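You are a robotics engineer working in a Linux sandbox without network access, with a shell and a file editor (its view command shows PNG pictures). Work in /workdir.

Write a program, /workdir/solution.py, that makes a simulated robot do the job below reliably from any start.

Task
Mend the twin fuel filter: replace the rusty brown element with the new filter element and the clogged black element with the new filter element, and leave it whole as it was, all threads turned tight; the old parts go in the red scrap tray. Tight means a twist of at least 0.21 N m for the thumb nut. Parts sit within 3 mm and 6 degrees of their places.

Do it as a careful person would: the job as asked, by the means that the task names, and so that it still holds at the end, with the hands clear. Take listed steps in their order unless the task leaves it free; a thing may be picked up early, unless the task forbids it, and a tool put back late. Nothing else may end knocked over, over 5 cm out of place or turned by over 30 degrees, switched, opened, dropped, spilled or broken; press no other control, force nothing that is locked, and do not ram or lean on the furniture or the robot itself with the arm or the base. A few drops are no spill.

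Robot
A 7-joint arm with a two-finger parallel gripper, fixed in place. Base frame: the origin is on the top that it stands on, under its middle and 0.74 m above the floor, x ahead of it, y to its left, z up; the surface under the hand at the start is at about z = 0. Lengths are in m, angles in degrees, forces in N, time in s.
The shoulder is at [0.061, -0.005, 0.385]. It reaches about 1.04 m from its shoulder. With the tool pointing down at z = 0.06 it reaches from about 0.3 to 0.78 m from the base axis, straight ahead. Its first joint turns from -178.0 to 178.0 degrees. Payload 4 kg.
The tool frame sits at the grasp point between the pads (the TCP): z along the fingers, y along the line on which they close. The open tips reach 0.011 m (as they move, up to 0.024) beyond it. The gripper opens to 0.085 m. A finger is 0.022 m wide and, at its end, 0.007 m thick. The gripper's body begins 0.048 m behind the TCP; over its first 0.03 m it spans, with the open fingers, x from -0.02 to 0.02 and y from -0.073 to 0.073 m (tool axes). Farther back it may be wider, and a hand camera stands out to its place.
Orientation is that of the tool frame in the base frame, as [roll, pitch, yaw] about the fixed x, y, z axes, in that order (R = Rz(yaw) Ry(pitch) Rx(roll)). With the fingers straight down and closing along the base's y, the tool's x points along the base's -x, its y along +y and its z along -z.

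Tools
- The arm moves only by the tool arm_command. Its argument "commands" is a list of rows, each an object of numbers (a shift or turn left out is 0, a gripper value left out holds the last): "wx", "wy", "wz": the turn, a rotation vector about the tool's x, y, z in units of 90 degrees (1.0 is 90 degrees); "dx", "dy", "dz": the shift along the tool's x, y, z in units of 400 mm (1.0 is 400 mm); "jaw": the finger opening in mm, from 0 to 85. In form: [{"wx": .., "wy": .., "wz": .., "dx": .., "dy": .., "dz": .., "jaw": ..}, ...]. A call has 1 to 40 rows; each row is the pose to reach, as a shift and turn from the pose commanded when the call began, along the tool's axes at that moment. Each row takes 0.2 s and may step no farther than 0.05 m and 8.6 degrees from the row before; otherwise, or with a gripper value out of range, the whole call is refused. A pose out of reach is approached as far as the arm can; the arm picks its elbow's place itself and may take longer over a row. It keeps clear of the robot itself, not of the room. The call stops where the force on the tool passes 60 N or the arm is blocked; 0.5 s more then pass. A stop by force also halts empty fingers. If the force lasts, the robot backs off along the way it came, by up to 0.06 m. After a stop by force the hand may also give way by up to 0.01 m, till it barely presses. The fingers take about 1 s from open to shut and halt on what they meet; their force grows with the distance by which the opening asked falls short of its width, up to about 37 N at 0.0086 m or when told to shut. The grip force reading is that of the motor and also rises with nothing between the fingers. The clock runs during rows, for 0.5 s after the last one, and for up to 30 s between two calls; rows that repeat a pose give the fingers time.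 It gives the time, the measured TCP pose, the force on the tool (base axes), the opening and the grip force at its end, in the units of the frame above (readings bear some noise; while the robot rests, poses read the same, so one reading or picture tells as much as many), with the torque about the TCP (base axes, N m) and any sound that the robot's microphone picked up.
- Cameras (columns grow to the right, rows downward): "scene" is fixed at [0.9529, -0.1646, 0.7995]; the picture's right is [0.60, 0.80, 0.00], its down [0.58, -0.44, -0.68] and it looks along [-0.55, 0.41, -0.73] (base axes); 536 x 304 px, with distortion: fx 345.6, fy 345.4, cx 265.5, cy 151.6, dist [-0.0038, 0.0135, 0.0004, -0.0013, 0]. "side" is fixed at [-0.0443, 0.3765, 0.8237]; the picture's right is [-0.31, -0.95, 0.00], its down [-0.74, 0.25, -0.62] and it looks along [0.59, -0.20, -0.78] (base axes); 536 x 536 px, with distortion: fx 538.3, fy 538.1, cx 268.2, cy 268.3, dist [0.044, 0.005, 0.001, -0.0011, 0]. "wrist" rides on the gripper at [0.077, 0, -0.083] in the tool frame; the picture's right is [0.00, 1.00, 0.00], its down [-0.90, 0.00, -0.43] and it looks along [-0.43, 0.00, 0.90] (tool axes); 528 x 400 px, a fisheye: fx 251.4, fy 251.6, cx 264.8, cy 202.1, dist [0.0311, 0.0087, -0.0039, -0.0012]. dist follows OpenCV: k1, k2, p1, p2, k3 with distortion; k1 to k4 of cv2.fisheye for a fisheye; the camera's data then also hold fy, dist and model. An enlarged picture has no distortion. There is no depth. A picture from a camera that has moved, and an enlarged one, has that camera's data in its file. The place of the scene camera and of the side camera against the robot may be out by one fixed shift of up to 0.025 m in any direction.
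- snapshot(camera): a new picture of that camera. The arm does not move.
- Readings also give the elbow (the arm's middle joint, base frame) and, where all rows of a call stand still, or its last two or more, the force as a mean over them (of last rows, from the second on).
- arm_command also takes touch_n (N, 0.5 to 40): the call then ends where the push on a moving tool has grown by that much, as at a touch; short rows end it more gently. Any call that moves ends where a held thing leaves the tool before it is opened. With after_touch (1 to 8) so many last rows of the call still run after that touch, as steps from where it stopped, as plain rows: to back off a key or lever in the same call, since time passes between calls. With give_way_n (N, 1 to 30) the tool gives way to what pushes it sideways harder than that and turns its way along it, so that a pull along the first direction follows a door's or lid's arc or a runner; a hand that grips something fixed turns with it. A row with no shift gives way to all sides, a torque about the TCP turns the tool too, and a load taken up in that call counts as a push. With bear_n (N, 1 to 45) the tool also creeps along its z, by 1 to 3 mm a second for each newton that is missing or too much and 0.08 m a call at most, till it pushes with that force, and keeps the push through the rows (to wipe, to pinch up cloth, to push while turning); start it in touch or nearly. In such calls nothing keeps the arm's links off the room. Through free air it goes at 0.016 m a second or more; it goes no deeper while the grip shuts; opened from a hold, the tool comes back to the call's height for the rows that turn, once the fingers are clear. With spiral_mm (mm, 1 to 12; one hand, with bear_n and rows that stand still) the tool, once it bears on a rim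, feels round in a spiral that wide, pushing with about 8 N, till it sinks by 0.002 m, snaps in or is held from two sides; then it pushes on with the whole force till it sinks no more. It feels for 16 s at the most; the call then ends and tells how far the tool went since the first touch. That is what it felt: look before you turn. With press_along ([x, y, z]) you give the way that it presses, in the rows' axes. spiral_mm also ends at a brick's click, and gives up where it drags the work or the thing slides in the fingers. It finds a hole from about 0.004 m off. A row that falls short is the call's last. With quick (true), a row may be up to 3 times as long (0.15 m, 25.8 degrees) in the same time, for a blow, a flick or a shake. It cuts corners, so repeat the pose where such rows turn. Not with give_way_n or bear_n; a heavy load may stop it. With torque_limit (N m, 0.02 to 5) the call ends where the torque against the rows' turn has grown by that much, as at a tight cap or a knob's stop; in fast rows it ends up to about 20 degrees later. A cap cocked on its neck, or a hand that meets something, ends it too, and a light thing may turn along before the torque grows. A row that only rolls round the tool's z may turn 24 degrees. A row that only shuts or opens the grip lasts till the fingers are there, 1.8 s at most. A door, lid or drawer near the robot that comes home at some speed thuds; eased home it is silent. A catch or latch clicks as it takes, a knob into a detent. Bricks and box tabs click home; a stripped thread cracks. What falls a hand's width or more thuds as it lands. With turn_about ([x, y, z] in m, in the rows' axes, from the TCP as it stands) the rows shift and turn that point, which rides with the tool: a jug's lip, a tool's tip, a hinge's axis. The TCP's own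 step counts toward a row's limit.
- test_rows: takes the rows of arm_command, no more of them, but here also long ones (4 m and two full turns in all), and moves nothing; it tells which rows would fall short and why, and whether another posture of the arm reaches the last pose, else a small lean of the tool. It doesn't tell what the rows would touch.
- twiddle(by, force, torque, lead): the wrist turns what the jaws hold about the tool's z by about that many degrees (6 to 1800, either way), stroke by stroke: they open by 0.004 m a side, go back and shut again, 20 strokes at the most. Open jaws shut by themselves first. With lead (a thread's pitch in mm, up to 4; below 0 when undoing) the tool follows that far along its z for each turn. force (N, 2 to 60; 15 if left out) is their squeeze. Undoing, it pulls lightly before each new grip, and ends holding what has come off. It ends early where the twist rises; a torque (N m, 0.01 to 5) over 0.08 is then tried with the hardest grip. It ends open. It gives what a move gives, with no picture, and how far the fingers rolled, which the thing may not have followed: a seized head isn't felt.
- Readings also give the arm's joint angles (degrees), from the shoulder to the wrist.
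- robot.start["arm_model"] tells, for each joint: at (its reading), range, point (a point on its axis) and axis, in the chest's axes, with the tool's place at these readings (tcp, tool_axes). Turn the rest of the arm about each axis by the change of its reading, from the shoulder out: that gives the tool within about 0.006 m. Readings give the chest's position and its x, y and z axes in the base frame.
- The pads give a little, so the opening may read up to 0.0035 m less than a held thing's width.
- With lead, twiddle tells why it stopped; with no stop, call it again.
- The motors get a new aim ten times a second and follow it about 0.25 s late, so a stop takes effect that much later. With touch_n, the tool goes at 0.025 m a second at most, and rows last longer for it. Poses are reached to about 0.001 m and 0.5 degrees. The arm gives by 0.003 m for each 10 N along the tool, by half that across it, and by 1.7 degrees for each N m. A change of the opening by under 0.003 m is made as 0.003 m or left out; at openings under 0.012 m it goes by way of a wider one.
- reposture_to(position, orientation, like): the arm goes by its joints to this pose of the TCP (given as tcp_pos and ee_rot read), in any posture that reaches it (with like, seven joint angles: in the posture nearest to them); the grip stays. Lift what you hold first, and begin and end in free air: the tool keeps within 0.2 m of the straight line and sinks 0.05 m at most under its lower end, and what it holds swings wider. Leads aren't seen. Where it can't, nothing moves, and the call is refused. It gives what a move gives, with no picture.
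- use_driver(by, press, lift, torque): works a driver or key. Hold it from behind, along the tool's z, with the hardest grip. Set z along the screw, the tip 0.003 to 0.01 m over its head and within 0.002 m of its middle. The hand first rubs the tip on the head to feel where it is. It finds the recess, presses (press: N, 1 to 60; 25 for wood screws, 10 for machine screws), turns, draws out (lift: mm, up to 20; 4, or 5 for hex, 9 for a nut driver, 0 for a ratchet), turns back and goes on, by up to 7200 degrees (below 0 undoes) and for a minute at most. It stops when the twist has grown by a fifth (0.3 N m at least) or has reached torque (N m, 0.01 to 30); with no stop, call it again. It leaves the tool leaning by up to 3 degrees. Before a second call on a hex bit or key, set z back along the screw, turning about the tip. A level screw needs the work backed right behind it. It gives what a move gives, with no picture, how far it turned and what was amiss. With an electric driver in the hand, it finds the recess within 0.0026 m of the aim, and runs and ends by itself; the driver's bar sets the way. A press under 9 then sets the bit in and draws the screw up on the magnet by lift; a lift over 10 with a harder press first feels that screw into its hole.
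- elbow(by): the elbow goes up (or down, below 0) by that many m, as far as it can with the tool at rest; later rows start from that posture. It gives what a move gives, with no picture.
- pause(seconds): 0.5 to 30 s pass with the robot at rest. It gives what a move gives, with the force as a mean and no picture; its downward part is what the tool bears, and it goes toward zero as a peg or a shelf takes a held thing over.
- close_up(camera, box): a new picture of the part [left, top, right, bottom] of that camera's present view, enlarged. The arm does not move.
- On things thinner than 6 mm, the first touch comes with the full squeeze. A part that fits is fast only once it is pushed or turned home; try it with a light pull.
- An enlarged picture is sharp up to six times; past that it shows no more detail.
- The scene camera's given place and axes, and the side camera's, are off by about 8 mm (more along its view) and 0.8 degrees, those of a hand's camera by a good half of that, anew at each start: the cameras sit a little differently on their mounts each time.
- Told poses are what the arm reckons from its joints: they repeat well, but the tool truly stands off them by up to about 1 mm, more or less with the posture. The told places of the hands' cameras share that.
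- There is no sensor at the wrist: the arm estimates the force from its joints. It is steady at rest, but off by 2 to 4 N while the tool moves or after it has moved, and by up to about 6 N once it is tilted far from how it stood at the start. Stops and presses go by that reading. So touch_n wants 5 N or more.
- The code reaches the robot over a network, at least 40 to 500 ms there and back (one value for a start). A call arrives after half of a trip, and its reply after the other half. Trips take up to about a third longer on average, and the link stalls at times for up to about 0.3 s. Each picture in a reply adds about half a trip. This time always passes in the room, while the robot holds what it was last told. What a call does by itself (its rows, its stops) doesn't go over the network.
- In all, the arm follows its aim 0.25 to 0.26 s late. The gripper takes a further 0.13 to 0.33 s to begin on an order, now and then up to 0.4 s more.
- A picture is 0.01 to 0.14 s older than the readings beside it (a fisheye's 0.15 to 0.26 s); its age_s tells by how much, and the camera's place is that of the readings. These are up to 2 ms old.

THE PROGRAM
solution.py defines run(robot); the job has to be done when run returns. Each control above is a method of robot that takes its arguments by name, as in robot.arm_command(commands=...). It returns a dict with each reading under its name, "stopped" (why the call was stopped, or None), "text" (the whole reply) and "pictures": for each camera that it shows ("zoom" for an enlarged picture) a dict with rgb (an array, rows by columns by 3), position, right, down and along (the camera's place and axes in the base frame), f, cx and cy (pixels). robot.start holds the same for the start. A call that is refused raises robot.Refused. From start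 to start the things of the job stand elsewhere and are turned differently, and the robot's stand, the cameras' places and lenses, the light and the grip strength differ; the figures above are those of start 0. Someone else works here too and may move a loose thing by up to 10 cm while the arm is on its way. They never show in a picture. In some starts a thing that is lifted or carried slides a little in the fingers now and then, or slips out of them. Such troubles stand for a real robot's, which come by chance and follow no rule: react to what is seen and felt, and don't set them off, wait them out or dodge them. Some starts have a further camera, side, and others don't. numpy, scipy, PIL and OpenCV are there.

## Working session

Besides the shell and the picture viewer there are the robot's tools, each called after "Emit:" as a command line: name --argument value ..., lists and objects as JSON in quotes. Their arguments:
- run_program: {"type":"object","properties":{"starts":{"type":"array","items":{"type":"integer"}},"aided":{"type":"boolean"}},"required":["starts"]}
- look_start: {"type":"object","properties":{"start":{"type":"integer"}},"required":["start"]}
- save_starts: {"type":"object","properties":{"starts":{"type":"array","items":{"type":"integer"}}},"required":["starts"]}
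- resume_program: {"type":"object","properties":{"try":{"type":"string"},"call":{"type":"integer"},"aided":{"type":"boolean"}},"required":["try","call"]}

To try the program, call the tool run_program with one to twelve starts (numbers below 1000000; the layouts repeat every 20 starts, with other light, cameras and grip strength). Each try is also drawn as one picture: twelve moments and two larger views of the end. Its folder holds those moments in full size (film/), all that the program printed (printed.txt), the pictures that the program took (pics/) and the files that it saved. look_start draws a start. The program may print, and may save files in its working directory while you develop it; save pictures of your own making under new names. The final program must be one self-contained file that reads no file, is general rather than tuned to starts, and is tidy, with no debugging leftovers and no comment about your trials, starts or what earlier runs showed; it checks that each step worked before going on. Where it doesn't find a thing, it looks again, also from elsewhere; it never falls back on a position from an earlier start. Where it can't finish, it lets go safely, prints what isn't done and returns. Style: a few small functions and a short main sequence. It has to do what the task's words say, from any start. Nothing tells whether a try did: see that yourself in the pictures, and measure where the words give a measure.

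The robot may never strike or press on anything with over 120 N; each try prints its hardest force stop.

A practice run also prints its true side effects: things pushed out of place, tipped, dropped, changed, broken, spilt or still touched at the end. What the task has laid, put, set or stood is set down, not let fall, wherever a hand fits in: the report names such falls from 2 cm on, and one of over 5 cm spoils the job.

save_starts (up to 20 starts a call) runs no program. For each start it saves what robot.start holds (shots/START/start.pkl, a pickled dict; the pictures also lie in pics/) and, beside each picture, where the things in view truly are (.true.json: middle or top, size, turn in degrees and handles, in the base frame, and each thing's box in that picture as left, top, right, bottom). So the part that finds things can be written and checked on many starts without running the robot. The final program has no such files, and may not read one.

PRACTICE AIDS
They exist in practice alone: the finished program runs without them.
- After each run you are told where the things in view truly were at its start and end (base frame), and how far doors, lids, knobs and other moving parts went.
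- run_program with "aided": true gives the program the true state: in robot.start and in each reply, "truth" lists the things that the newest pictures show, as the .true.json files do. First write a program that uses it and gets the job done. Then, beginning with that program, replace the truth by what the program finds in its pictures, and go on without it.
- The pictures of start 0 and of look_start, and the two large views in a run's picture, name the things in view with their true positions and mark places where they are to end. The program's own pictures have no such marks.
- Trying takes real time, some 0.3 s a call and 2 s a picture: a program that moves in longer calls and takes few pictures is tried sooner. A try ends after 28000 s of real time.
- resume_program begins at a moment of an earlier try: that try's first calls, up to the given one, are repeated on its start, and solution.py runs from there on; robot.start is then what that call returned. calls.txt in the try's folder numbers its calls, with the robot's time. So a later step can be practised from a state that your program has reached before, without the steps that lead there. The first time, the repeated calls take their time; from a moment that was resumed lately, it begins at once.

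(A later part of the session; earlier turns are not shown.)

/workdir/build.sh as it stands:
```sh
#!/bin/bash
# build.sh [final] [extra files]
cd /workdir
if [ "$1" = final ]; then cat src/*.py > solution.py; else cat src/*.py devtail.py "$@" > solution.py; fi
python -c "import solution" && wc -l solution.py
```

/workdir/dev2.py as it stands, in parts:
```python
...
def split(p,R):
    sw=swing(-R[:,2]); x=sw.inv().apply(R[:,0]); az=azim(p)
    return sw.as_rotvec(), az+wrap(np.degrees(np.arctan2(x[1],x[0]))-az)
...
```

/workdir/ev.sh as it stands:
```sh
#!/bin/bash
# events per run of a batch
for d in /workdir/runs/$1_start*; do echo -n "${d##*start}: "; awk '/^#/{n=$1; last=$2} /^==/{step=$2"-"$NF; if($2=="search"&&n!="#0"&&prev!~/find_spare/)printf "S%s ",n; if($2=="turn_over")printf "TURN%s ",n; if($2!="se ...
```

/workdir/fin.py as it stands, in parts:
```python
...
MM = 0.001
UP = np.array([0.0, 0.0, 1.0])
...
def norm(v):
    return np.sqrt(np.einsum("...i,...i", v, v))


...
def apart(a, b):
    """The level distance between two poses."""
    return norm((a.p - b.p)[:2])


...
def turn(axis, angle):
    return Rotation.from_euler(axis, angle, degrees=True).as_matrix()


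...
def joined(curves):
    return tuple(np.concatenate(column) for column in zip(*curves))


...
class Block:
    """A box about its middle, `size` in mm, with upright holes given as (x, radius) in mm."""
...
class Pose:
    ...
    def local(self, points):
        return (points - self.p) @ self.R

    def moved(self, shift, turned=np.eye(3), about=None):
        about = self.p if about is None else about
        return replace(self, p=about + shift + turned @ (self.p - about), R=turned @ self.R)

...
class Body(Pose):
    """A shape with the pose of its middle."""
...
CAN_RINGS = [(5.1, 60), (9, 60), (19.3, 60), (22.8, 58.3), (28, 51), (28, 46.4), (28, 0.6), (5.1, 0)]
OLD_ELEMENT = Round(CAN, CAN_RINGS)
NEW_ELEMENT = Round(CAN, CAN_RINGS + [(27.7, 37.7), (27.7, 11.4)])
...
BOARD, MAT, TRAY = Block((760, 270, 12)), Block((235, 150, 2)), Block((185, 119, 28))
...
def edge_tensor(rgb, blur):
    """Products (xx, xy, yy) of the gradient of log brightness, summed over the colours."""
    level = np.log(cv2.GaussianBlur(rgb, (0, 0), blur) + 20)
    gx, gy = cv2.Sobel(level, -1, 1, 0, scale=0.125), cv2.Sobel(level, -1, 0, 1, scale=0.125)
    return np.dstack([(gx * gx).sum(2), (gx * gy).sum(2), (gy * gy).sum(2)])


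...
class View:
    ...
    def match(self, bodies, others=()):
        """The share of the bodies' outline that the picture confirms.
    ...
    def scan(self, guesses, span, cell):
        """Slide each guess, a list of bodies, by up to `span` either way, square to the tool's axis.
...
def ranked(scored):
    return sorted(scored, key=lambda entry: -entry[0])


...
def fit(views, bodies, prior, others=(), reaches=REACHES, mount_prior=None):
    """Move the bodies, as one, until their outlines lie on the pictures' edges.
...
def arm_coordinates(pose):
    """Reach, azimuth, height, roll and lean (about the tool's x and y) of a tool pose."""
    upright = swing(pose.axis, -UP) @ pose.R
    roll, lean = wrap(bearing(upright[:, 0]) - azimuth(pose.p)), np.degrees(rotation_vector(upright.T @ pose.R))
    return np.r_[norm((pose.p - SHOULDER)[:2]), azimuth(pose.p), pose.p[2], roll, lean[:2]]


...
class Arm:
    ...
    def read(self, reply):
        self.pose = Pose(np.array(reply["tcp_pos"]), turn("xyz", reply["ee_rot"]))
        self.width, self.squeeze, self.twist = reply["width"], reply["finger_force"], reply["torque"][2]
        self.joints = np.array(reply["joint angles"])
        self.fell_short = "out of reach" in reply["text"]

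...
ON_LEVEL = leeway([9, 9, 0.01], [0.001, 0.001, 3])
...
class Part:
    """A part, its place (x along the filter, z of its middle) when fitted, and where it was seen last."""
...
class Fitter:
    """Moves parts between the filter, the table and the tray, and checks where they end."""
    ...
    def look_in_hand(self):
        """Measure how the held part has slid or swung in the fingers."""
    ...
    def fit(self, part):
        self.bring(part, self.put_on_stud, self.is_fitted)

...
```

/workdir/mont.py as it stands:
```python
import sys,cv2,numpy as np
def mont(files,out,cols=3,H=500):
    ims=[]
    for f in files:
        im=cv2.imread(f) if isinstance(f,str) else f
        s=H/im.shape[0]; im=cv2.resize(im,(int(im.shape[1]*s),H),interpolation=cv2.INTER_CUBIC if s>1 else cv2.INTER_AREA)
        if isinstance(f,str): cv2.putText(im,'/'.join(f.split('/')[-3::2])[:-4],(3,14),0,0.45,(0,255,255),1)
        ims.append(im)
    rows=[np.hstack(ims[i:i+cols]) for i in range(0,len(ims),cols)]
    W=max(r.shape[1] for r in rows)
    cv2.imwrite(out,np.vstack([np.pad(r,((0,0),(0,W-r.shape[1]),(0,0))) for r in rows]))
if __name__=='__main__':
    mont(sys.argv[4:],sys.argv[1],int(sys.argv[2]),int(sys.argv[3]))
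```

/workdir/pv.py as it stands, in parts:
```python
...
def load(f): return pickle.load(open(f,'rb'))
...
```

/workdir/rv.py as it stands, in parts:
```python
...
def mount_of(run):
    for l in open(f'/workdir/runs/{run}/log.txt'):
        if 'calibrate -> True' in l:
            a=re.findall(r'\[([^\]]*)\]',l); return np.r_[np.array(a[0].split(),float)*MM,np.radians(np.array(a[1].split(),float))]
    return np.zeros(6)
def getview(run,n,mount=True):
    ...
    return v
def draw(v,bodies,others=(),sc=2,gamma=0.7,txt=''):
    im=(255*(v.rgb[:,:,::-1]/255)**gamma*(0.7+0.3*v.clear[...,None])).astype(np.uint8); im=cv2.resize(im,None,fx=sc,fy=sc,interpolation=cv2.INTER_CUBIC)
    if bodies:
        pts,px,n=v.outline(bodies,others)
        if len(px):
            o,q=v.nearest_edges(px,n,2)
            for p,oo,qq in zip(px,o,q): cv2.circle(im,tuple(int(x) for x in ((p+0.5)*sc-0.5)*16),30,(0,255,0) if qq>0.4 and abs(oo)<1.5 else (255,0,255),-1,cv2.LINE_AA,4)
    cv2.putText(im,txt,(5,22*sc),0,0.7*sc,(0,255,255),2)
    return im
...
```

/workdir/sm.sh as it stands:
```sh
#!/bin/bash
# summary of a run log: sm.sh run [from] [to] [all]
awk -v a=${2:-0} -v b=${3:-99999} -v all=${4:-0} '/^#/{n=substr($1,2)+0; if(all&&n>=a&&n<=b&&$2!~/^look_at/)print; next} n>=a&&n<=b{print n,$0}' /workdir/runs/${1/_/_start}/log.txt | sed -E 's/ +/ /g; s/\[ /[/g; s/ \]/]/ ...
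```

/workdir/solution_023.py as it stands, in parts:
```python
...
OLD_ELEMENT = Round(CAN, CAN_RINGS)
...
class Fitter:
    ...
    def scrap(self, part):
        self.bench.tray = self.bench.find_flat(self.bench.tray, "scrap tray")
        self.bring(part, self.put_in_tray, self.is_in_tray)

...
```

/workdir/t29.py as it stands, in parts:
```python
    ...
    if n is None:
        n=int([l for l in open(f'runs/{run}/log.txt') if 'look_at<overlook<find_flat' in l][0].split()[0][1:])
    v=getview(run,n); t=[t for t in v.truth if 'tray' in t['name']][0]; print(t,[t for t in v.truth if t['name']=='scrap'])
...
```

View /workdir/my/tray_ov.png

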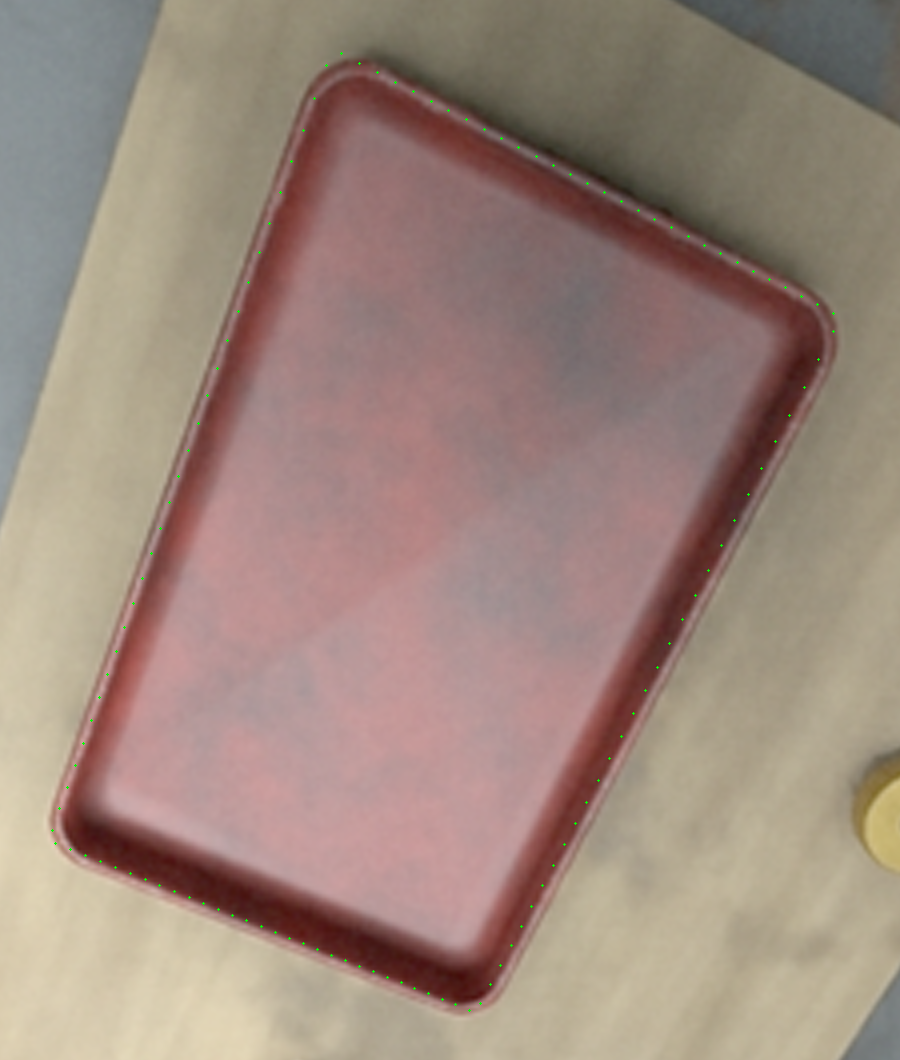

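```bash
cd /workdir && cat > t30.py <<'EOF'
import sys; batch=sys.argv[1]; variants=sys.argv[2:]
exec(open('rv.py').read().split('def draw')[0])
class Rim(Block):
    def edges(self, eye):
        inner=Block((184,119,28)).edges(eye); k=inner[0][:,2]>0
        return joined([super().edges(eye),(inner[0][k],inner[1][k])])
def redden(v):
    r,g,b=cv2.split(cv2.GaussianBlur(v.rgb,(0,0),0.7))
    red=np.clip((r+5)/(np.maximum(g,b)+5),1.2,1.6)-1.2
    v.rgb=np.dstack([red*150]*3); v.tensor=edge_tensor(v.rgb,1.0)
rng=np.random.default_rng(0); res={k:[] for k in variants}
for d in sorted(glob.glob(f'runs/{batch}_*')):
    run=d[5:]
    for n in [int(l.split()[0][1:]) for l in open(d+'/log.txt') if 'look_at<overlook<find_flat' in l][:3]:
        for k in variants:
            v=getview(run,n); t=[t for t in v.truth if 'tray' in t['name']][0]
            shape={'old':TRAY,'outer':Block((190,125,28)),'both':Rim((190,125,28)),'red':Block((190,125,28))}[k]
            if k=='red': redden(v)
            true=Body(np.array(t['centre']),turn('z',t['yaw']),shape)
            for rep_ in range(2):
                b=true.moved(np.r_[rng.normal(0,0.004,2),0],turn('z',rng.normal(0,1)))
                sc=ranked(v.scan([[b.moved(0,turn('z',a))] for a in range(-44,45,2)],0.13,2.5*MM))
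                f=fit([v],sc[0][1],ON_LEVEL)[0]
                far=[s for s,(x,) in sc if apart(x,true)>0.025]
                res[k].append([*(true.local(f[0].p)[:2]*1000),v.match(f),sc[0][0],far[0] if far else 0,apart(sc[0][1][0],true)*1000])
for k,r in res.items():
    r=np.array(r); e=norm(r[:,:2]); print(k,len(r),'err',np.sort(e)[::-1][:8],'median',np.median(e).round(1),'match',r[:,2].min().round(2),r[:,2].mean().round(2),'scan',r[:,3].min().round(2),r[:,3].mean().round(2),'margin',np.sort(r[:,3]-r[:,4])[:4],'scanerr',r[:,5].max().round(1))
EOF
timeout 550 python t30.py 024 old outer both red
```

```text
old 36 err [7.58 7.57 7.37 7.34 7.33 7.33 7.05 6.59] median 1.5 match 0.51 0.55 scan 0.82 0.86 margin [0.57 0.58 0.58 0.59] scanerr 6.9
outer 36 err [4.51 3.86 3.73 3.02 3.02 2.94 2.92 2.91] median 1.9 match 0.22 0.35 scan 0.82 0.85 margin [0.55 0.57 0.58 0.58] scanerr 5.2
both 36 err [4.38 2.86 2.78 2.64 2.64 2.63 2.62 1.98] median 1.3 match 0.43 0.51 scan 0.79 0.85 margin [0.57 0.58 0.59 0.59] scanerr 5.2
red 36 err [1.52 1.52 1.32 1.32 1.31 1.31 1.27 1.26] median 0.9 match 0.46 0.53 scan 0.88 0.91 margin [0.63 0.64 0.64 0.64] scanerr 3.8
```

```bash
cd /workdir && grep -h "REC look_in_hand" runs/024_*/log.txt | grep ELEMENT | sed -E 's/ +/ /g; s/REC look_in_hand<//; s/_ELEMENT//; s/\[[^]]*\] tilt/t/; s/yaw [-0-9.]+//g; s/ [0-9.]+s$//' | head -30; cat > t31.py <<'EOF'
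import sys; batch=sys.argv[1]; names=sys.argv[2].split(','); reps=int(sys.argv[3])
exec(open('rv.py').read().split('def draw')[0])
import types
rng=np.random.default_rng(0); bad=0; tot=0; E=[]
for d in sorted(glob.glob(f'runs/{batch}*')):
    run=d[5:]
    for n in [int(l.split()[0][1:]) for l in open(d+'/log.txt') if l.startswith('#') and 'look_at<look_in_hand' in l]:
        rec=pickle.load(open(f'{d}/r{n:04d}.pkl','rb'))
        if rec[0].split('_')[0] not in names: continue
        v=getview(run,n); g=rec[6]['guesses'][0]; g=Body(g[1],g[2],globals()[rec[0]])
        key={'NUT':'nut','BAR':'bar','BOWL':'bowl'}.get(rec[0],'element')
        t=min([t for t in v.truth if key in t['name']],key=lambda t:norm(t['centre']-g.p))
        for k in range(reps):
            slide=[0,0.004,0.008][k%3]
            part=Part('x',g.shape,0,0,g.moved(v.tool.R@(rng.normal(0,1,3)*[0.0008,0.0002,0.0008])+slide*UP))
            arm=types.SimpleNamespace(pose=v.tool,holds=lambda s:True,look_at=lambda *a:v,width=v.width)
            f=Fitter(arm,None); f.held=part; f.held_at=v.tool; f.gripped=(part.body,v.tool)
            f.look_in_hand(); e=(part.body.p-t['centre'])*1000; tot+=1; E.append(norm(e))
            if norm(e)>3.5 or abs(part.body.tilt-t['tilt'])>5: bad+=1; print(run,n,rec[0],'slide',slide,'err',e,'tilt',round(part.body.tilt),t['tilt'],'lean',arm_coordinates(v.tool)[5].round())
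print(bad,tot,np.median(E).round(2),np.percentile(E,90).round(2))
EOF
timeout 560 python t31.py 024 OLD 6
```

```text
 lower OLD 0.55 t 0.3  d[ 0.3 -0.3 -0.5] ERR [-0.1 -0.8 -0.4] T tilt 0 
 lower OLD 0.49 t 0.4  d[ 0.1 0.2 -0.2] ERR [0.6 0.7 0.1] T tilt 0 
 put_on_stud NEW 0.61 t 0.2  d[-0.6 0.3 -0.5] ERR [-0.9 0.3 0.2] T tilt 0 
 put_on_stud NEW 0.61 t 0.3  d[-0.2 0.1 -0.5] ERR [-0.6 0.6 0.1] T tilt 0 
 lower OLD 0.52 t 0.1  d[ 0.2 -0.2 0.2] ERR [ 0.2 -0.5 -0.2] T tilt 0 
 lower OLD 0.57 t 0.2  d[-0.3 0. -0.8] ERR [ 0.5 -1. 0.4] T tilt 0 
 put_on_stud NEW 0.62 t 0.2  d[ 0.1 -0.2 0.4] ERR [-0.2 -0.4 0.3] T tilt 0 
 put_on_stud NEW 0.62 t 0.2  d[-0.1 -0.2 -0.8] ERR [ 0.2 0. -0. ] T tilt 0 
 lower OLD 0.57 t 0.6  d[ 0.1 -0.4 -0.3] ERR [ 0.7 -0.5 -0.7] T tilt 1 
 lower OLD 0.59 t 0.2  d[-0.3 -1.5 -0.6] ERR [ 0.1 -0.4 -0.5] T tilt 0 
 put_on_stud NEW 0.65 t 0.2  d[-0.2 -0.1 -0. ] ERR [-0.1 -0.2 -0.2] T tilt 0 
 put_on_stud NEW 0.60 t 0.3  d[0.3 0.4 0.2] ERR [-0. -0.3 -0.7] T tilt 0 
 lower OLD 0.51 t 0.4  d[ 0.2 -0.2 -0. ] ERR [ 0.6 -1. 0. ] T tilt 1 
 lower OLD 0.55 t 0.1  d[ 1. -0.2 -0.5] ERR [-0. -0.6 -0.2] T tilt 0 
 put_on_stud NEW 0.61 t 0.2  d[ 0.5 -0.1 0.4] ERR [-0.1 -0.5 0.1] T tilt 0 
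 put_on_stud NEW 0.62 t 0.3  d[0.5 0.3 0.1] ERR [-0. -0.4 0. ] T tilt 0 
 lower OLD 0.55 t 0.4  d[-0.5 -0. 0.2] ERR [-0.2 -0.6 0.1] T tilt 0 
 lower OLD 0.57 t 0.5  d[-0. -0.3 -0.7] ERR [ 0. -0.4 -0. ] T tilt 0 
 put_on_stud NEW 0.63 t 0.1  d[-0.1 0.4 -0.1] ERR [-0.4 0.2 0.4] T tilt 0 
 put_on_stud NEW 0.66 t 0.1  d[-0. 0.6 -0.2] ERR [-0.1 -0.2 -0.1] T tilt 0 
 lower OLD 0.54 t 0.2  d[-0. 0.1 -0.9] ERR [ 0.2 -0.4 -0.7] T tilt 0 
 lower OLD 0.53 t 0.1  d[-0.1 1. -0.8] ERR [-0.4 1.4 -0.7] T tilt 0 
 put_on_stud NEW 0.62 t 0.1  d[ 0.3 -0. -0.3] ERR [-0.2 -0.2 0. ] T tilt 0 
 put_on_stud NEW 0.73 t 0.3  d[0.2 0.3 0. ] ERR [ 0. 0. -0.9] T tilt 0 
0 72 0.84 1.2
```

```bash
cd /workdir && find runs -name '[cr][0-9][0-9][0-9][0-9].pkl' -path '*024_start[56]*' -size -20k -newer solution_023.py | wc -l; cat > x_loop.py <<'EOF'
# dev only: move the old elements to and fro
def _loop(self, part):
    old = [p for p in self.bench.parts if p.shape is OLD_ELEMENT]
    for _ in range(4):
        for p in old: self.fit(p)
        for p in old: self.scrap(p)
    raise SystemError('dev stop')
Fitter.gather = _loop
EOF
./build.sh x_loop.py
```

```text
1947
1439 solution.py
```

Emit:
run_program --starts '[113,105,119,23,40,31]' --aided true

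```text
start 113: the program ran to its end; ended at 1184 s after 533 calls; force stops 0; side effects: none; picture: runs/025_start113/film.png
truly, at the start (base frame, m): clamp bar middle [0.484, -0.124, 0.155], turned -45.0 degrees; new filter element middle [0.399, 0.081, 0.043], turned 41.0 degrees; filter bowl middle [0.452, -0.091, 0.134], turned -45.0 degrees; new filter element middle [0.347, -0.036, 0.044], turned -108.0 degrees; filter bowl middle [0.517, -0.156, 0.133], turned -45.0 degrees; thumb nut middle [0.452, -0.091, 0.167], turned -45.0 degrees; thumb nut middle [0.517, -0.156, 0.167], turned -45.0 degrees; rusty brown element middle [0.452, -0.091, 0.094], turned -45.0 degrees; clogged black element middle [0.517, -0.156, 0.094], turned -45.0 degrees; scrap top [0.711, -0.244, 0.016], turned -45.0 degrees; twin filter head middle [0.484, -0.124, 0.095], turned -45.0 degrees; filter board middle [0.513, -0.096, 0.007], turned -45.0 degrees
truly, at the end (base frame, m): clamp bar middle [0.485, -0.364, 0.004], turned -75.0 degrees; new filter element middle [0.399, 0.081, 0.043], turned 41.0 degrees; filter bowl middle [0.336, -0.203, 0.018], turned -76.0 degrees; new filter element middle [0.347, -0.036, 0.044], turned -108.0 degrees; filter bowl middle [0.407, -0.273, 0.018], turned -60.0 degrees; thumb nut middle [0.566, -0.268, 0.021], turned 43.0 degrees; thumb nut middle [0.607, -0.311, 0.021], turned 85.0 degrees; rusty brown element middle [0.679, -0.178, 0.046], turned -45.0 degrees; clogged black element middle [0.673, -0.238, 0.046], turned 19.0 degrees; scrap top [0.704, -0.235, 0.016], turned -45.0 degrees; red scrap tray middle [0.704, -0.235, 0.026], turned -45.0 degrees; twin filter head middle [0.484, -0.124, 0.095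], turned -45.0 degrees; filter board middle [0.513, -0.096, 0.007], turned -45.0 degrees; leaflet middle [0.644, 0.148, 0.133], turned -48.0 degrees
CRASH SystemError('dev stop')

start 105: the program ran to its end; ended at 1135 s after 533 calls; force stops 0; side effects: none; picture: runs/025_start105/film.png
truly, at the start (base frame, m): clamp bar middle [0.484, -0.124, 0.155], turned -45.0 degrees; new filter element middle [0.491, 0.108, 0.042], turned 171.0 degrees; filter bowl middle [0.452, -0.091, 0.134], turned -45.0 degrees; new filter element middle [0.552, -0.017, 0.042], turned 88.0 degrees; filter bowl middle [0.517, -0.156, 0.134], turned -45.0 degrees; thumb nut middle [0.452, -0.091, 0.167], turned -45.0 degrees; thumb nut middle [0.517, -0.156, 0.167], turned -45.0 degrees; rusty brown element middle [0.452, -0.091, 0.094], turned -45.0 degrees; clogged black element middle [0.517, -0.156, 0.094], turned -45.0 degrees; scrap top [0.711, -0.244, 0.016], turned -45.0 degrees; twin filter head middle [0.484, -0.124, 0.095], turned -45.0 degrees; filter board middle [0.513, -0.095, 0.007], turned -45.0 degrees
truly, at the end (base frame, m): clamp bar middle [0.485, -0.365, 0.004], turned -76.0 degrees; new filter element middle [0.491, 0.108, 0.042], turned 171.0 degrees; filter bowl middle [0.336, -0.202, 0.018], turned -61.0 degrees; new filter element middle [0.551, -0.017, 0.042], turned 88.0 degrees; filter bowl middle [0.407, -0.273, 0.018], turned -60.0 degrees; thumb nut middle [0.565, -0.269, 0.021], turned 47.0 degrees; thumb nut middle [0.607, -0.311, 0.021], turned 86.0 degrees; rusty brown element middle [0.683, -0.181, 0.046], turned -74.0 degrees; clogged black element middle [0.679, -0.245, 0.046], turned 71.0 degrees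; scrap top [0.71, -0.244, 0.016], turned -45.0 degrees; red scrap tray middle [0.71, -0.244, 0.026], turned -45.0 degrees; twin filter head middle [0.483, -0.124, 0.095], turned -45.0 degrees; filter board middle [0.512, -0.096, 0.007], turned -45.0 degrees; leaflet middle [0.743, 0.112, 0.133], turned -45.0 degrees
CRASH SystemError('dev stop')

start 119: the program ran to its end; ended at 1163 s after 508 calls; force stops 0; side effects: none; picture: runs/025_start119/film.png
truly, at the start (base frame, m): clamp bar middle [0.43, 0.255, 0.155], turned 0.0 degrees; new filter element middle [0.383, 0.424, 0.042], turned 54.0 degrees; filter bowl middle [0.384, 0.255, 0.134], turned 0.0 degrees; new filter element middle [0.178, 0.285, 0.044], turned -93.0 degrees; filter bowl middle [0.476, 0.255, 0.134], turned 0.0 degrees; thumb nut middle [0.384, 0.255, 0.167], turned 0.0 degrees; thumb nut middle [0.476, 0.255, 0.167], turned 0.0 degrees; rusty brown element middle [0.384, 0.255, 0.094], turned 0.0 degrees; clogged black element middle [0.476, 0.255, 0.094], turned 0.0 degrees; scrap top [0.675, 0.33, 0.016], turned 0.0 degrees; twin filter head middle [0.43, 0.255, 0.095], turned 0.0 degrees; filter board middle [0.43, 0.295, 0.007], turned 0.0 degrees
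truly, at the end (base frame, m): clamp bar middle [0.601, 0.084, 0.004], turned -30.0 degrees; new filter element middle [0.383, 0.424, 0.042], turned 54.0 degrees; filter bowl middle [0.38, 0.096, 0.018], turned -14.0 degrees; new filter element middle [0.178, 0.285, 0.044], turned -93.0 degrees; filter bowl middle [0.479, 0.095, 0.018], turned -15.0 degrees; thumb nut middle [0.59, 0.211, 0.021], turned 73.0 degrees; thumb nut middle [0.649, 0.21, 0.021], turned 125.0 degrees; rusty brown element middle [0.616, 0.348, 0.046], turned 93.0 degrees; clogged black element middle [0.662, 0.303, 0.046], turned -15.0 degrees; scrap top [0.675, 0.327, 0.016], turned 1.0 degrees; red scrap tray middle [0.675, 0.327, 0.026], turned 1.0 degrees; twin filter head middle [0.43, 0.255, 0.095], turned 0.0 degrees; filter board middle [0.43, 0.295, 0.007], turned 0.0 degrees; leaflet middle [0.477, 0.598, 0.133], turned 0.0 degrees
CRASH SystemError('dev stop')

start 23: the program ran to its end; ended at 1229 s after 524 calls; force stops 0; side effects: none; picture: runs/025_start23/film.png
truly, at the start (base frame, m): clamp bar middle [0.43, 0.255, 0.155], turned 0.0 degrees; new filter element middle [0.196, 0.341, 0.043], turned -38.0 degrees; filter bowl middle [0.384, 0.255, 0.134], turned 0.0 degrees; new filter element middle [0.361, 0.445, 0.038], turned -153.0 degrees; filter bowl middle [0.476, 0.255, 0.134], turned 0.0 degrees; thumb nut middle [0.384, 0.255, 0.167], turned 0.0 degrees; thumb nut middle [0.476, 0.255, 0.167], turned 0.0 degrees; rusty brown element middle [0.384, 0.255, 0.094], turned 0.0 degrees; clogged black element middle [0.476, 0.255, 0.094], turned 0.0 degrees; scrap top [0.675, 0.33, 0.016], turned 0.0 degrees; leaflet middle [0.432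, 0.608, 0.133], turned -2.0 degrees; twin filter head middle [0.43, 0.255, 0.095], turned 0.0 degrees; filter board middle [0.43, 0.295, 0.007], turned 0.0 degrees
truly, at the end (base frame, m): clamp bar middle [0.601, 0.085, 0.004], turned -30.0 degrees; new filter element middle [0.196, 0.341, 0.043], turned -38.0 degrees; filter bowl middle [0.381, 0.095, 0.018], turned -11.0 degrees; new filter element middle [0.361, 0.445, 0.038], turned -152.0 degrees; filter bowl middle [0.48, 0.095, 0.018], turned -16.0 degrees; thumb nut middle [0.591, 0.211, 0.021], turned 78.0 degrees; thumb nut middle [0.651, 0.211, 0.021], turned 136.0 degrees; rusty brown element middle [0.617, 0.354, 0.046], turned 94.0 degrees; clogged black element middle [0.661, 0.308, 0.046], turned -10.0 degrees; scrap top [0.675, 0.33, 0.016], turned 0.0 degrees; red scrap tray middle [0.675, 0.33, 0.026], turned 0.0 degrees; twin filter head middle [0.43, 0.255, 0.095], turned 0.0 degrees; filter board middle [0.43, 0.295, 0.007], turned 0.0 degrees; leaflet middle [0.432, 0.608, 0.133], turned -2.0 degrees
CRASH SystemError('dev stop')

start 40: the program ran to its end; ended at 1116 s after 517 calls; force stops 0; side effects: none; picture: runs/025_start40/film.png
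truly, at the start (base frame, m): clamp bar middle [0.48, 0.205, 0.155], turned 0.0 degrees; new filter element middle [0.386, 0.374, 0.042], turned -61.0 degrees; filter bowl middle [0.434, 0.205, 0.134], turned 0.0 degrees; new filter element middle [0.218, 0.285, 0.043], turned -56.0 degrees; filter bowl middle [0.526, 0.205, 0.134], turned 0.0 degrees; thumb nut middle [0.434, 0.205, 0.167], turned 0.0 degrees; thumb nut middle [0.526, 0.205, 0.167], turned 0.0 degrees; rusty brown element middle [0.434, 0.205, 0.094], turned 0.0 degrees; clogged black element middle [0.526, 0.205, 0.094], turned 0.0 degrees; scrap top [0.725, 0.28, 0.016], turned 0.0 degrees
truly, at the end (base frame, m): clamp bar middle [0.65, 0.033, 0.004], turned -30.0 degrees; new filter element middle [0.386, 0.374, 0.042], turned -61.0 degrees; filter bowl middle [0.431, 0.043, 0.018], turned -15.0 degrees; new filter element middle [0.218, 0.285, 0.043], turned -56.0 degrees; filter bowl middle [0.53, 0.044, 0.018], turned -15.0 degrees; thumb nut middle [0.639, 0.158, 0.021], turned 87.0 degrees; thumb nut middle [0.7, 0.158, 0.021], turned 128.0 degrees; rusty brown element middle [0.669, 0.302, 0.046], turned -69.0 degrees; clogged black element middle [0.712, 0.255, 0.046], turned -56.0 degrees; scrap top [0.725, 0.28, 0.016], turned 0.0 degrees; red scrap tray middle [0.725, 0.28, 0.026], turned 0.0 degrees; twin filter head middle [0.48, 0.204, 0.095], turned 0.0 degrees; filter board middle [0.48, 0.245, 0.007], turned 0.0 degrees; leaflet middle [0.438, 0.554, 0.133], turned 5.0 degrees
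CRASH SystemError('dev stop')

start 31: the program ran to its end; ended at 1150 s after 576 calls; force stops 0; side effects: none; picture: runs/025_start31/film.png
truly, at the start (base frame, m): clamp bar middle [0.48, 0.255, 0.155], turned 0.0 degrees; new filter element middle [0.225, 0.281, 0.044], turned 148.0 degrees; filter bowl middle [0.434, 0.255, 0.134], turned 0.0 degrees; new filter element middle [0.439, 0.385, 0.042], turned -70.0 degrees; filter bowl middle [0.526, 0.255, 0.134], turned 0.0 degrees; thumb nut middle [0.434, 0.255, 0.167], turned 0.0 degrees; thumb nut middle [0.526, 0.255, 0.167], turned 0.0 degrees; rusty brown element middle [0.434, 0.255, 0.094], turned 0.0 degrees; clogged black element middle [0.526, 0.255, 0.094], turned 0.0 degrees; scrap top [0.725, 0.33, 0.016], turned 0.0 degrees; twin filter head middle [0.48, 0.255, 0.095], turned 0.0 degrees
truly, at the end (base frame, m): clamp bar middle [0.649, 0.084, 0.004], turned -30.0 degrees; new filter element middle [0.225, 0.282, 0.044], turned 148.0 degrees; filter bowl middle [0.431, 0.091, 0.018], turned -14.0 degrees; new filter element middle [0.439, 0.386, 0.042], turned -70.0 degrees; filter bowl middle [0.531, 0.092, 0.018], turned -15.0 degrees; thumb nut middle [0.64, 0.21, 0.021], turned 69.0 degrees; thumb nut middle [0.698, 0.211, 0.021], turned 125.0 degrees; rusty brown element middle [0.67, 0.355, 0.046], turned 82.0 degrees; clogged black element middle [0.713, 0.31, 0.046], turned 0.0 degrees; red scrap tray middle [0.725, 0.331, 0.026], turned 0.0 degrees; twin filter head middle [0.48, 0.253, 0.095], turned -1.0 degrees; filter board middle [0.48, 0.296, 0.007], turned 0.0 degrees; leaflet middle [0.444, 0.62, 0.133], turned -1.0 degrees
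CRASH SystemError('dev stop')
```

```bash
cd /workdir && ./ev.sh 025 | cut -c1-420; cat > t23.py <<'EOF'
import sys,glob,re,numpy as np
tot=0
for d in sorted(glob.glob(f'runs/{sys.argv[1]}*')):
    n=0
    for l in open(d+'/log.txt'):
        if l.startswith('#'): n=l.split()[0]
        if 'REC look_in_hand' in l and 'ERR' in l:
            tot+=1
            a=[np.array(x.split(),float) for x in re.findall(r'\[([^\]]*)\]',l)]; ti=[float(x) for x in re.findall(r'tilt ([\d.]+)',l)]
            tt=min(ti[1],180-ti[1]) if 'BAR' in l else ti[1]
            if np.linalg.norm(a[1])>3 or np.linalg.norm(a[2])>3 or abs(ti[0]-tt)>4: print(d[5:],n,*l.split()[1:4],'d',a[1],'ERR',a[2],'tilt',ti)
        if 'find_flat ->' in l and 'ERR' in l:
            e=np.array(re.findall(r'\[([^\]]*)\]',l)[1].split(),float)[:2]
            if np.linalg.norm(e)>float(sys.argv[2] if len(sys.argv)>2 else 9): print(d[5:],n,'FLAT',e)
print(tot)
EOF
python t23.py 025
```

```text
105: face face S#221 Traceback (most recent call last): 
113: S#205 spiral#229 face face Traceback (most recent call last): 
119: Traceback (most recent call last): 
23: [#387 fit-element go<take: slipped] S#389 Traceback (most recent call last): 
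31: [#242 fit-element go<take: slipped] S#244 spiral#265 [#281 scrap-element go<take: slipped] spiral#355 face face Traceback (most recent call last): 
40: S#432 spiral#456 Traceback (most recent call last): 
025_start105 #209 look_in_hand<lower OLD_ELEMENT 0.44 d [-0.3  0.4  4.8] ERR [ 0.9 -2.  -0.4] tilt [6.3, 6.0]
025_start113 #131 look_in_hand<lower BAR 0.52 d [-0.5 -0.2 -0.5] ERR [-0.8 -0.2  0.5] tilt [0.2, 7.0]
025_start113 #428 look_in_hand<lower OLD_ELEMENT 0.42 d [-0.7  1.5  2.3] ERR [ 1.7 -2.7  0.4] tilt [30.0, 32.0]
025_start23 #214 look_in_hand<put_on_stud OLD_ELEMENT 0.70 d [ 0.2  0.1 -3.1] ERR [ 0.   0.5 -0.9] tilt [0.4, 0.0]
025_start23 #424 look_in_hand<lower OLD_ELEMENT 0.52 d [ 0.5  0.4 -4.7] ERR [0.9 0.2 0.1] tilt [0.0, 0.0]
025_start31 #70 look_in_hand<lower NUT 0.53 d [-1.2  1.  -5.4] ERR [-0.5  0.2  3.3] tilt [0.1, 1.0]
025_start31 #123 look_in_hand<lower NUT 0.51 d [-2.7 -0.4 -5.3] ERR [ 0.7 -0.8  4.2] tilt [0.2, 1.0]
025_start31 #139 look_in_hand<lower BAR 0.52 d [0.1 1.1 0.7] ERR [0.6 1.2 2.9] tilt [0.3, 0.0]
025_start31 #155 look_in_hand<lower BOWL 0.53 d [-0.2  1.1 -0.1] ERR [-1.9  2.7  2.8] tilt [0.3, 0.0]
025_start31 #171 look_in_hand<lower BOWL 0.57 d [ 0.2  1.2 -0. ] ERR [-1.   2.2  3.3] tilt [0.1, 0.0]
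025_start31 #258 look_in_hand<put_on_stud OLD_ELEMENT 0.68 d [-0.9 -0.4  0.3] ERR [ 0.6 -1.6  2.6] tilt [0.1, 1.0]
025_start31 #311 look_in_hand<lower OLD_ELEMENT 0.70 d [-0.9 -0.8  0.8] ERR [ 0.6 -1.2  3.4] tilt [0.2, 0.0]
025_start31 #347 look_in_hand<put_on_stud OLD_ELEMENT 0.67 d [-0.4 -0.8 -0.8] ERR [ 1.1 -2.2  2.4] tilt [0.2, 1.0]
025_start31 #373 look_in_hand<lower OLD_ELEMENT 0.49 d [ 0.2 -1.2  0.9] ERR [ 1.3 -0.3  2.9] tilt [0.2, 1.0]
025_start31 #452 look_in_hand<lower OLD_ELEMENT 0.52 d [ 0.7 -1.2 -0.2] ERR [ 0.5 -0.3  3.1] tilt [1.5, 1.0]
141
```

```bash
cd /workdir && ./sm.sh 025_105 203 213 1 150 | grep -v "^#.*grip<"; echo; ./sm.sh 025_113 422 440 1 150| grep -v "^#.*grip<"; grep -h "calibrate ->" runs/025_start31/log.txt | cut -c1-140
```

```text
203 H:lower OLD 0.56 [725.4 -259. 104.3] t5.5 y165.2 d[-0.1 -0.2 1.8] ERR [0.4 -1. -0.7] T t6 y168.0
#204 go<lower 1 454.1s p[718.4 -247.4 124.5] r[178.0,31.3,115.1] F[0.1 -0.9 9.1] T0.12 w55.7 q-36,77
#205 go<touch 2 {'touch_n': 6} 455.4s p[719.9 -248.9 122.] r[177.9,31.6,115.1] F[-1.2 1.1 -1.3] T-0.06 w54.9 q-37,76 stopped in row 1: the force on th
#206 go<touch 2 {'touch_n': 9} 456.7s p[720.2 -248.9 120.6] r[177.9,31.7,115.1] F[-0.6 0.3 0.7] T0.09 w55.2 q-36,76 stopped in row 1: the force on the
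#207 go<lower 1 458.3s p[721.1 -250. 125.2] r[179.9,25.6,115.8] F[-1.1 0.9 -1.] T0.05 w55.2 q-42,88
#208 go<travel 4 460.5s p[743.1 -272.8 114.3] r[178.2,30.7,114.9] F[-1.2 0.9 -0.6] T0.13 w55.2 q-38,84
209 H:lower OLD 0.44 [747.9 -282. 99.6] t6.3 y165.4 d[-0.3 0.4 4.8] ERR [0.9 -2. -0.4] T t6 y171.0
#210 go<lower 1 462.0s p[743. -272.1 114.9] r[177.7,37.0,114.6] F[-1.6 0.1 -1.3] T0.03 w55.2 q-33,73
#211 go<touch 2 {'touch_n': 6} 465.2s p[742.9 -271.2 62.8] r[177.8,37.0,114.6] F[-0.8 0.1 -1.4] T0.24 w55.2 q-31,68 stopped in row 2: the force on the
#213 go<release 2 467.7s p[725.3 -238.3 110.6] r[177.7,37.0,114.6] F[-0.6 1. 0.5] T0.05 w74.8 q-32,66

422 H:lower OLD 0.52 [682.4 -182.5 95.7] t0.1 y-60.0 d[-0. -0. 0.] ERR [0.4 -1.5 -0.3] T t1 y-60.0
#423 go<lower 1 949.6s p[677.6 -174.8 118.4] r[179.8,25.1,121.4] F[0. -0.9 0.4] T-0.12 w56.0 q-38,77
#424 go<touch 2 {'touch_n': 6} 952.0s p[678.2 -175.6 87.8] r[179.8,25.1,121.4] F[1.4 1.2 0.3] T-0.24 w56.0 q-35,74 stopped in row 2: the force on the 
#425 go<touch 1 {'touch_n': 9} 953.6s p[676.7 -175.4 76.4] r[179.9,25.1,121.4] F[0.9 0.3 2.9] T-0.02 w56.0 q-34,73 stopped in row 1: the force on the 
#426 go<lower 1 955.3s p[678.2 -174.4 119.] r[179.8,25.1,121.4] F[0.9 -0.3 1.] T-0.23 w56.0 q-36,77
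#427 go<travel 5 957.0s p[673.8 -237.6 118.6] r[179.9,25.1,121.4] F[0. 0.3 -0.8] T-0.06 w56.0 q-37,84
428 H:lower OLD 0.42 [677.7 -243.7 98.4] t30.0 y-60.2 d[-0.7 1.5 2.3] ERR [1.7 -2.7 0.4] T t32 y-60.0
#429 go<lower 5 959.5s p[670.5 -231.1 118.3] r[180.0,55.0,121.4] F[1.3 3.1 1.7] T-0.52 w56.0 q-19,31
#430 go<touch 2 {'touch_n': 6} 963.0s p[671.6 -230.4 61.1] r[179.9,55.4,121.3] F[1.1 1.4 2.] T-0.19 w56.0 q-17,25 stopped in row 2: the force on the t
#432 go<release 2 965.6s p[645. -189.1 95.4] r[179.8,55.3,121.2] F[0.8 0.5 1.5] T-0.34 w74.4 q-19,23
#433 go<travel 5 968.1s p[646.2 -188.5 329.] r[179.9,55.4,121.3] F[0.9 0.3 2.1] T-0.17 w74.4 q-27,55
#434 face<travel<confirm 972.0s p[493.4 -244.8 337.7] r[156.4,26.2,36.9] F[1.3 1.1 2.8] T-0.3 w74.4 q-15,27
#435 face<travel<confirm 975.1s p[477. -162.5 389.1] r[-180.0,0.0,-21.3] F[0.8 -0.5 2.] T-0.07 w74.4 q-0,0
#436 go<travel 10 977.8s p[648.4 -232.4 124.1] r[179.9,-25.2,-21.7] F[-0.9 0. 1.] T-0.03 w74.4 q0,0
437 confirm OLD 0.69 [676.7 -242.3 44.5] t0.0 y-60.3 d[-3.6 2.1 -2.9] ERR [-1.3 0.7 -1.5] T t0 y-60.0
437 == scrap second old element
#438 go<travel 9 981.9s p[700.9 -236.5 299.6] r[179.8,0.0,-20.4] F[-0.3 -0.9 0.2] T-0.02 w74.4 q2,0
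439 find_flat -> [704.2 -236.1 26.] t0.0 y-44.9ERR [0.2 -1.1 -0.] T t0 y-45.0 
#440 go<travel 16 986.3s p[535.6 -126.4 171.1] r[179.8,25.4,56.3] F[1.4 1.5 2.1] T-0.22 w74.4 q-4,42
    calibrate -> True [ 3.8  0.2 -1.7] [0.1 0.5 0. ] [479.4 254.8  15. ] tilt 0.0 yaw 0.1 ERR [ -0.6  -0.2 -80. ] T tilt 0 yaw 0.0
```

```bash
cd /workdir && ./sm.sh 025_105 176 203 1 128 | grep -v "^#.*grip<" | cut -c1-128; ./sm.sh 025_113 410 421 0 150; python - <<'EOF'
import pickle
for n in (202,204):
    r=pickle.load(open(f'/workdir/runs/025_start105/c{n:04d}.pkl','rb')); print([l[:230] for l in r['text'].split('\n') if 'reach' in l or 'joint a' in l or 'lean' in l])
print(pickle.load(open(f'/workdir/runs/025_start105/c0000.pkl','rb'))['arm_model']['range'])
EOF
```

```text
#176 go<travel 14 396.9s p[473.3 -66.4 170.8] r[-179.9,25.1,47.1] F[-1.1 0.5 -1.2] T0.3 w74.5 q-52,3
177 confirm OLD 0.62 [450.3 -92.4 93.9] t0.0 y-45.0 d[-0.8 -1.5 -0.1] ERR [-0.7 -0.4 -0.1] T t0 y-45.0
#178 go<travel 1 398.9s p[473.6 -67.6 171.2] r[-179.9,25.0,46.5] F[-1.2 1. -1.6] T0.24 w74.5 q-52,3
#179 go<touch 2 {'touch_n': 8} 402.0s p[456.5 -86.7 116.] r[-179.9,25.0,46.5] F[-0.7 1.9 -1.1] T0.3 w74.5 q-49,-0
180 grasp OLD 0.50 [450.6 -92.1 93.9] t0.0 y-45.0 d[0.3 0.4 -0.] ERR [-0.4 -0.1 -0.1] T t0 y-45.0
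#181 go<touch 1 {'touch_n': 8} 404.0s p[456.4 -85.2 116.1] r[179.7,25.3,46.9] F[-1.2 0.6 -1.3] T0.21 w74.5 q-48,-1
#183 go<take 7 408.1s p[455.8 -85.3 249.9] r[-179.9,24.9,47.0] F[-1.4 0.2 -2.7] T0.04 w56.0 q-56,9
#184 go<travel 15 411.8s p[682.6 -180. 118.1] r[-180.0,25.5,122.0] F[-0.8 0.9 -0.9] T0.03 w56.0 q-55,76
185 H:lower OLD 0.57 [687.6 -188.4 96.1] t0.5 y30.0 d[0.3 -0.8 0.5] ERR [0.6 -0.4 -0.9] T t0 y30.0
#186 go<lower 1 413.6s p[680.9 -178.9 119.9] r[179.4,25.7,121.7] F[-0.6 0.1 -1.5] T0.01 w56.0 q-54,75
#187 go<touch 2 {'touch_n': 6} 416.7s p[681.1 -179.9 68.3] r[179.5,25.7,121.7] F[-1.1 1.1 0.2] T0.07 w56.0 q-52,71 stopped in ro
#189 go<release 2 419.0s p[666.3 -157.2 122.3] r[179.6,25.7,121.9] F[-0.8 0.9 0.2] T-0.08 w74.5 q-54,71
#190 go<travel 29 425.5s p[654.6 -178.7 123.2] r[-179.7,-25.0,-17.1] F[-0.3 -0.5 0.] T0.05 w74.5 q-28,-60
191 confirm OLD 0.41 [680.4 -199.5 45.1] t14.6 y-49.7 d[-5.8 -11.3 -1.3] ERR [-12.6 40.5 -0.9] T t0 y30.0
191 == scrap second old element
#192 go<travel 9 429.4s p[700.2 -238.8 299.6] r[179.8,0.2,-20.5] F[-1.9 0. 0.2] T0.08 w74.5 q-35,-7
193 find_flat -> [709.3 -243. 26.] t0.0 y-45.0ERR [-1.7 1. -0.] T t0 y-45.0 
#194 go<travel 15 433.4s p[514.7 -190.8 169.9] r[179.9,24.9,-93.8] F[-1.4 -0.3 0.] T0.04 w74.5 q-34,-67
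195 confirm OLD 0.65 [516. -156. 93.9] t0.0 y-45.0 d[-0.2 -0. -0.1] ERR [-0. 1. -0.1] T t0 y-45.0
#196 go<travel 1 435.4s p[513.6 -190.5 171.5] r[-180.0,24.7,-93.8] F[-0.4 0.9 -0.2] T0.09 w74.5 q-34,-67
#197 go<touch 2 {'touch_n': 8} 438.5s p[515.5 -163.4 116.1] r[-179.7,25.3,-93.6] F[-1.1 -0.2 0.4] T0.14 w74.5 q-32,-67
198 grasp OLD 0.49 [515.9 -156. 94.] t0.0 y-45.1 d[-0.1 0.1 0.1] ERR [-0.1 1. 0.] T t0 y-45.0
#199 go<touch 1 {'touch_n': 8} 440.6s p[515.7 -164.9 116.4] r[179.8,25.2,-94.3] F[-1. -0.4 0.2] T0.02 w74.5 q-32,-68
#201 go<take 7 444.8s p[515.4 -165.4 250.5] r[179.8,25.0,-94.3] F[-0.4 -0.5 -1.5] T-0.13 w55.7 q-36,-71
#202 go<travel 34 452.6s p[721.5 -250.7 124.7] r[179.8,25.7,115.7] F[-1.7 -1. 8.9] T0.22 w55.7 q-40,88
203 H:lower OLD 0.56 [725.4 -259. 104.3] t5.5 y165.2 d[-0.1 -0.2 1.8] ERR [0.4 -1. -0.7] T t6 y168.0
410 confirm OLD 0.68 [516.2 -154.7 93.6] t0.2 y135.1 d[0. 2.2 -2.5] ERR [0.2 1.3 -0.4] T t0 y-44.0
410 == scrap first old element
412 find_flat -> [705.3 -238.7 26.] t0.0 y-44.9ERR [-4.7 5.3 -0.] T t0 y-45.0 
414 confirm OLD 0.64 [450.2 -92.7 93.6] t0.3 y-135.1 d[1. -1.5 0.6] ERR [-0.8 -0.7 -0.4] T t0 y-135.0
417 grasp OLD 0.47 [449.9 -92.8 93.7] t0.3 y-135.1 d[-0.2 -0.2 0.] ERR [-1.1 -0.8 -0.3] T t0 y-135.0
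['joint angles: [-29.6, 67.3, -40.5, 65.7, 72.7, 58.7, 87.8]']
['joint angles: [-27.8, 64.9, -36.2, 73.1, 79.6, 54.0, 76.6]']
[[-175.0, 175.0], [-126.0, 126.0], [-175.0, 175.0], [2.0, 145.0], [-175.0, 175.0], [-117.0, 117.0], [-175.0, 175.0]]
```

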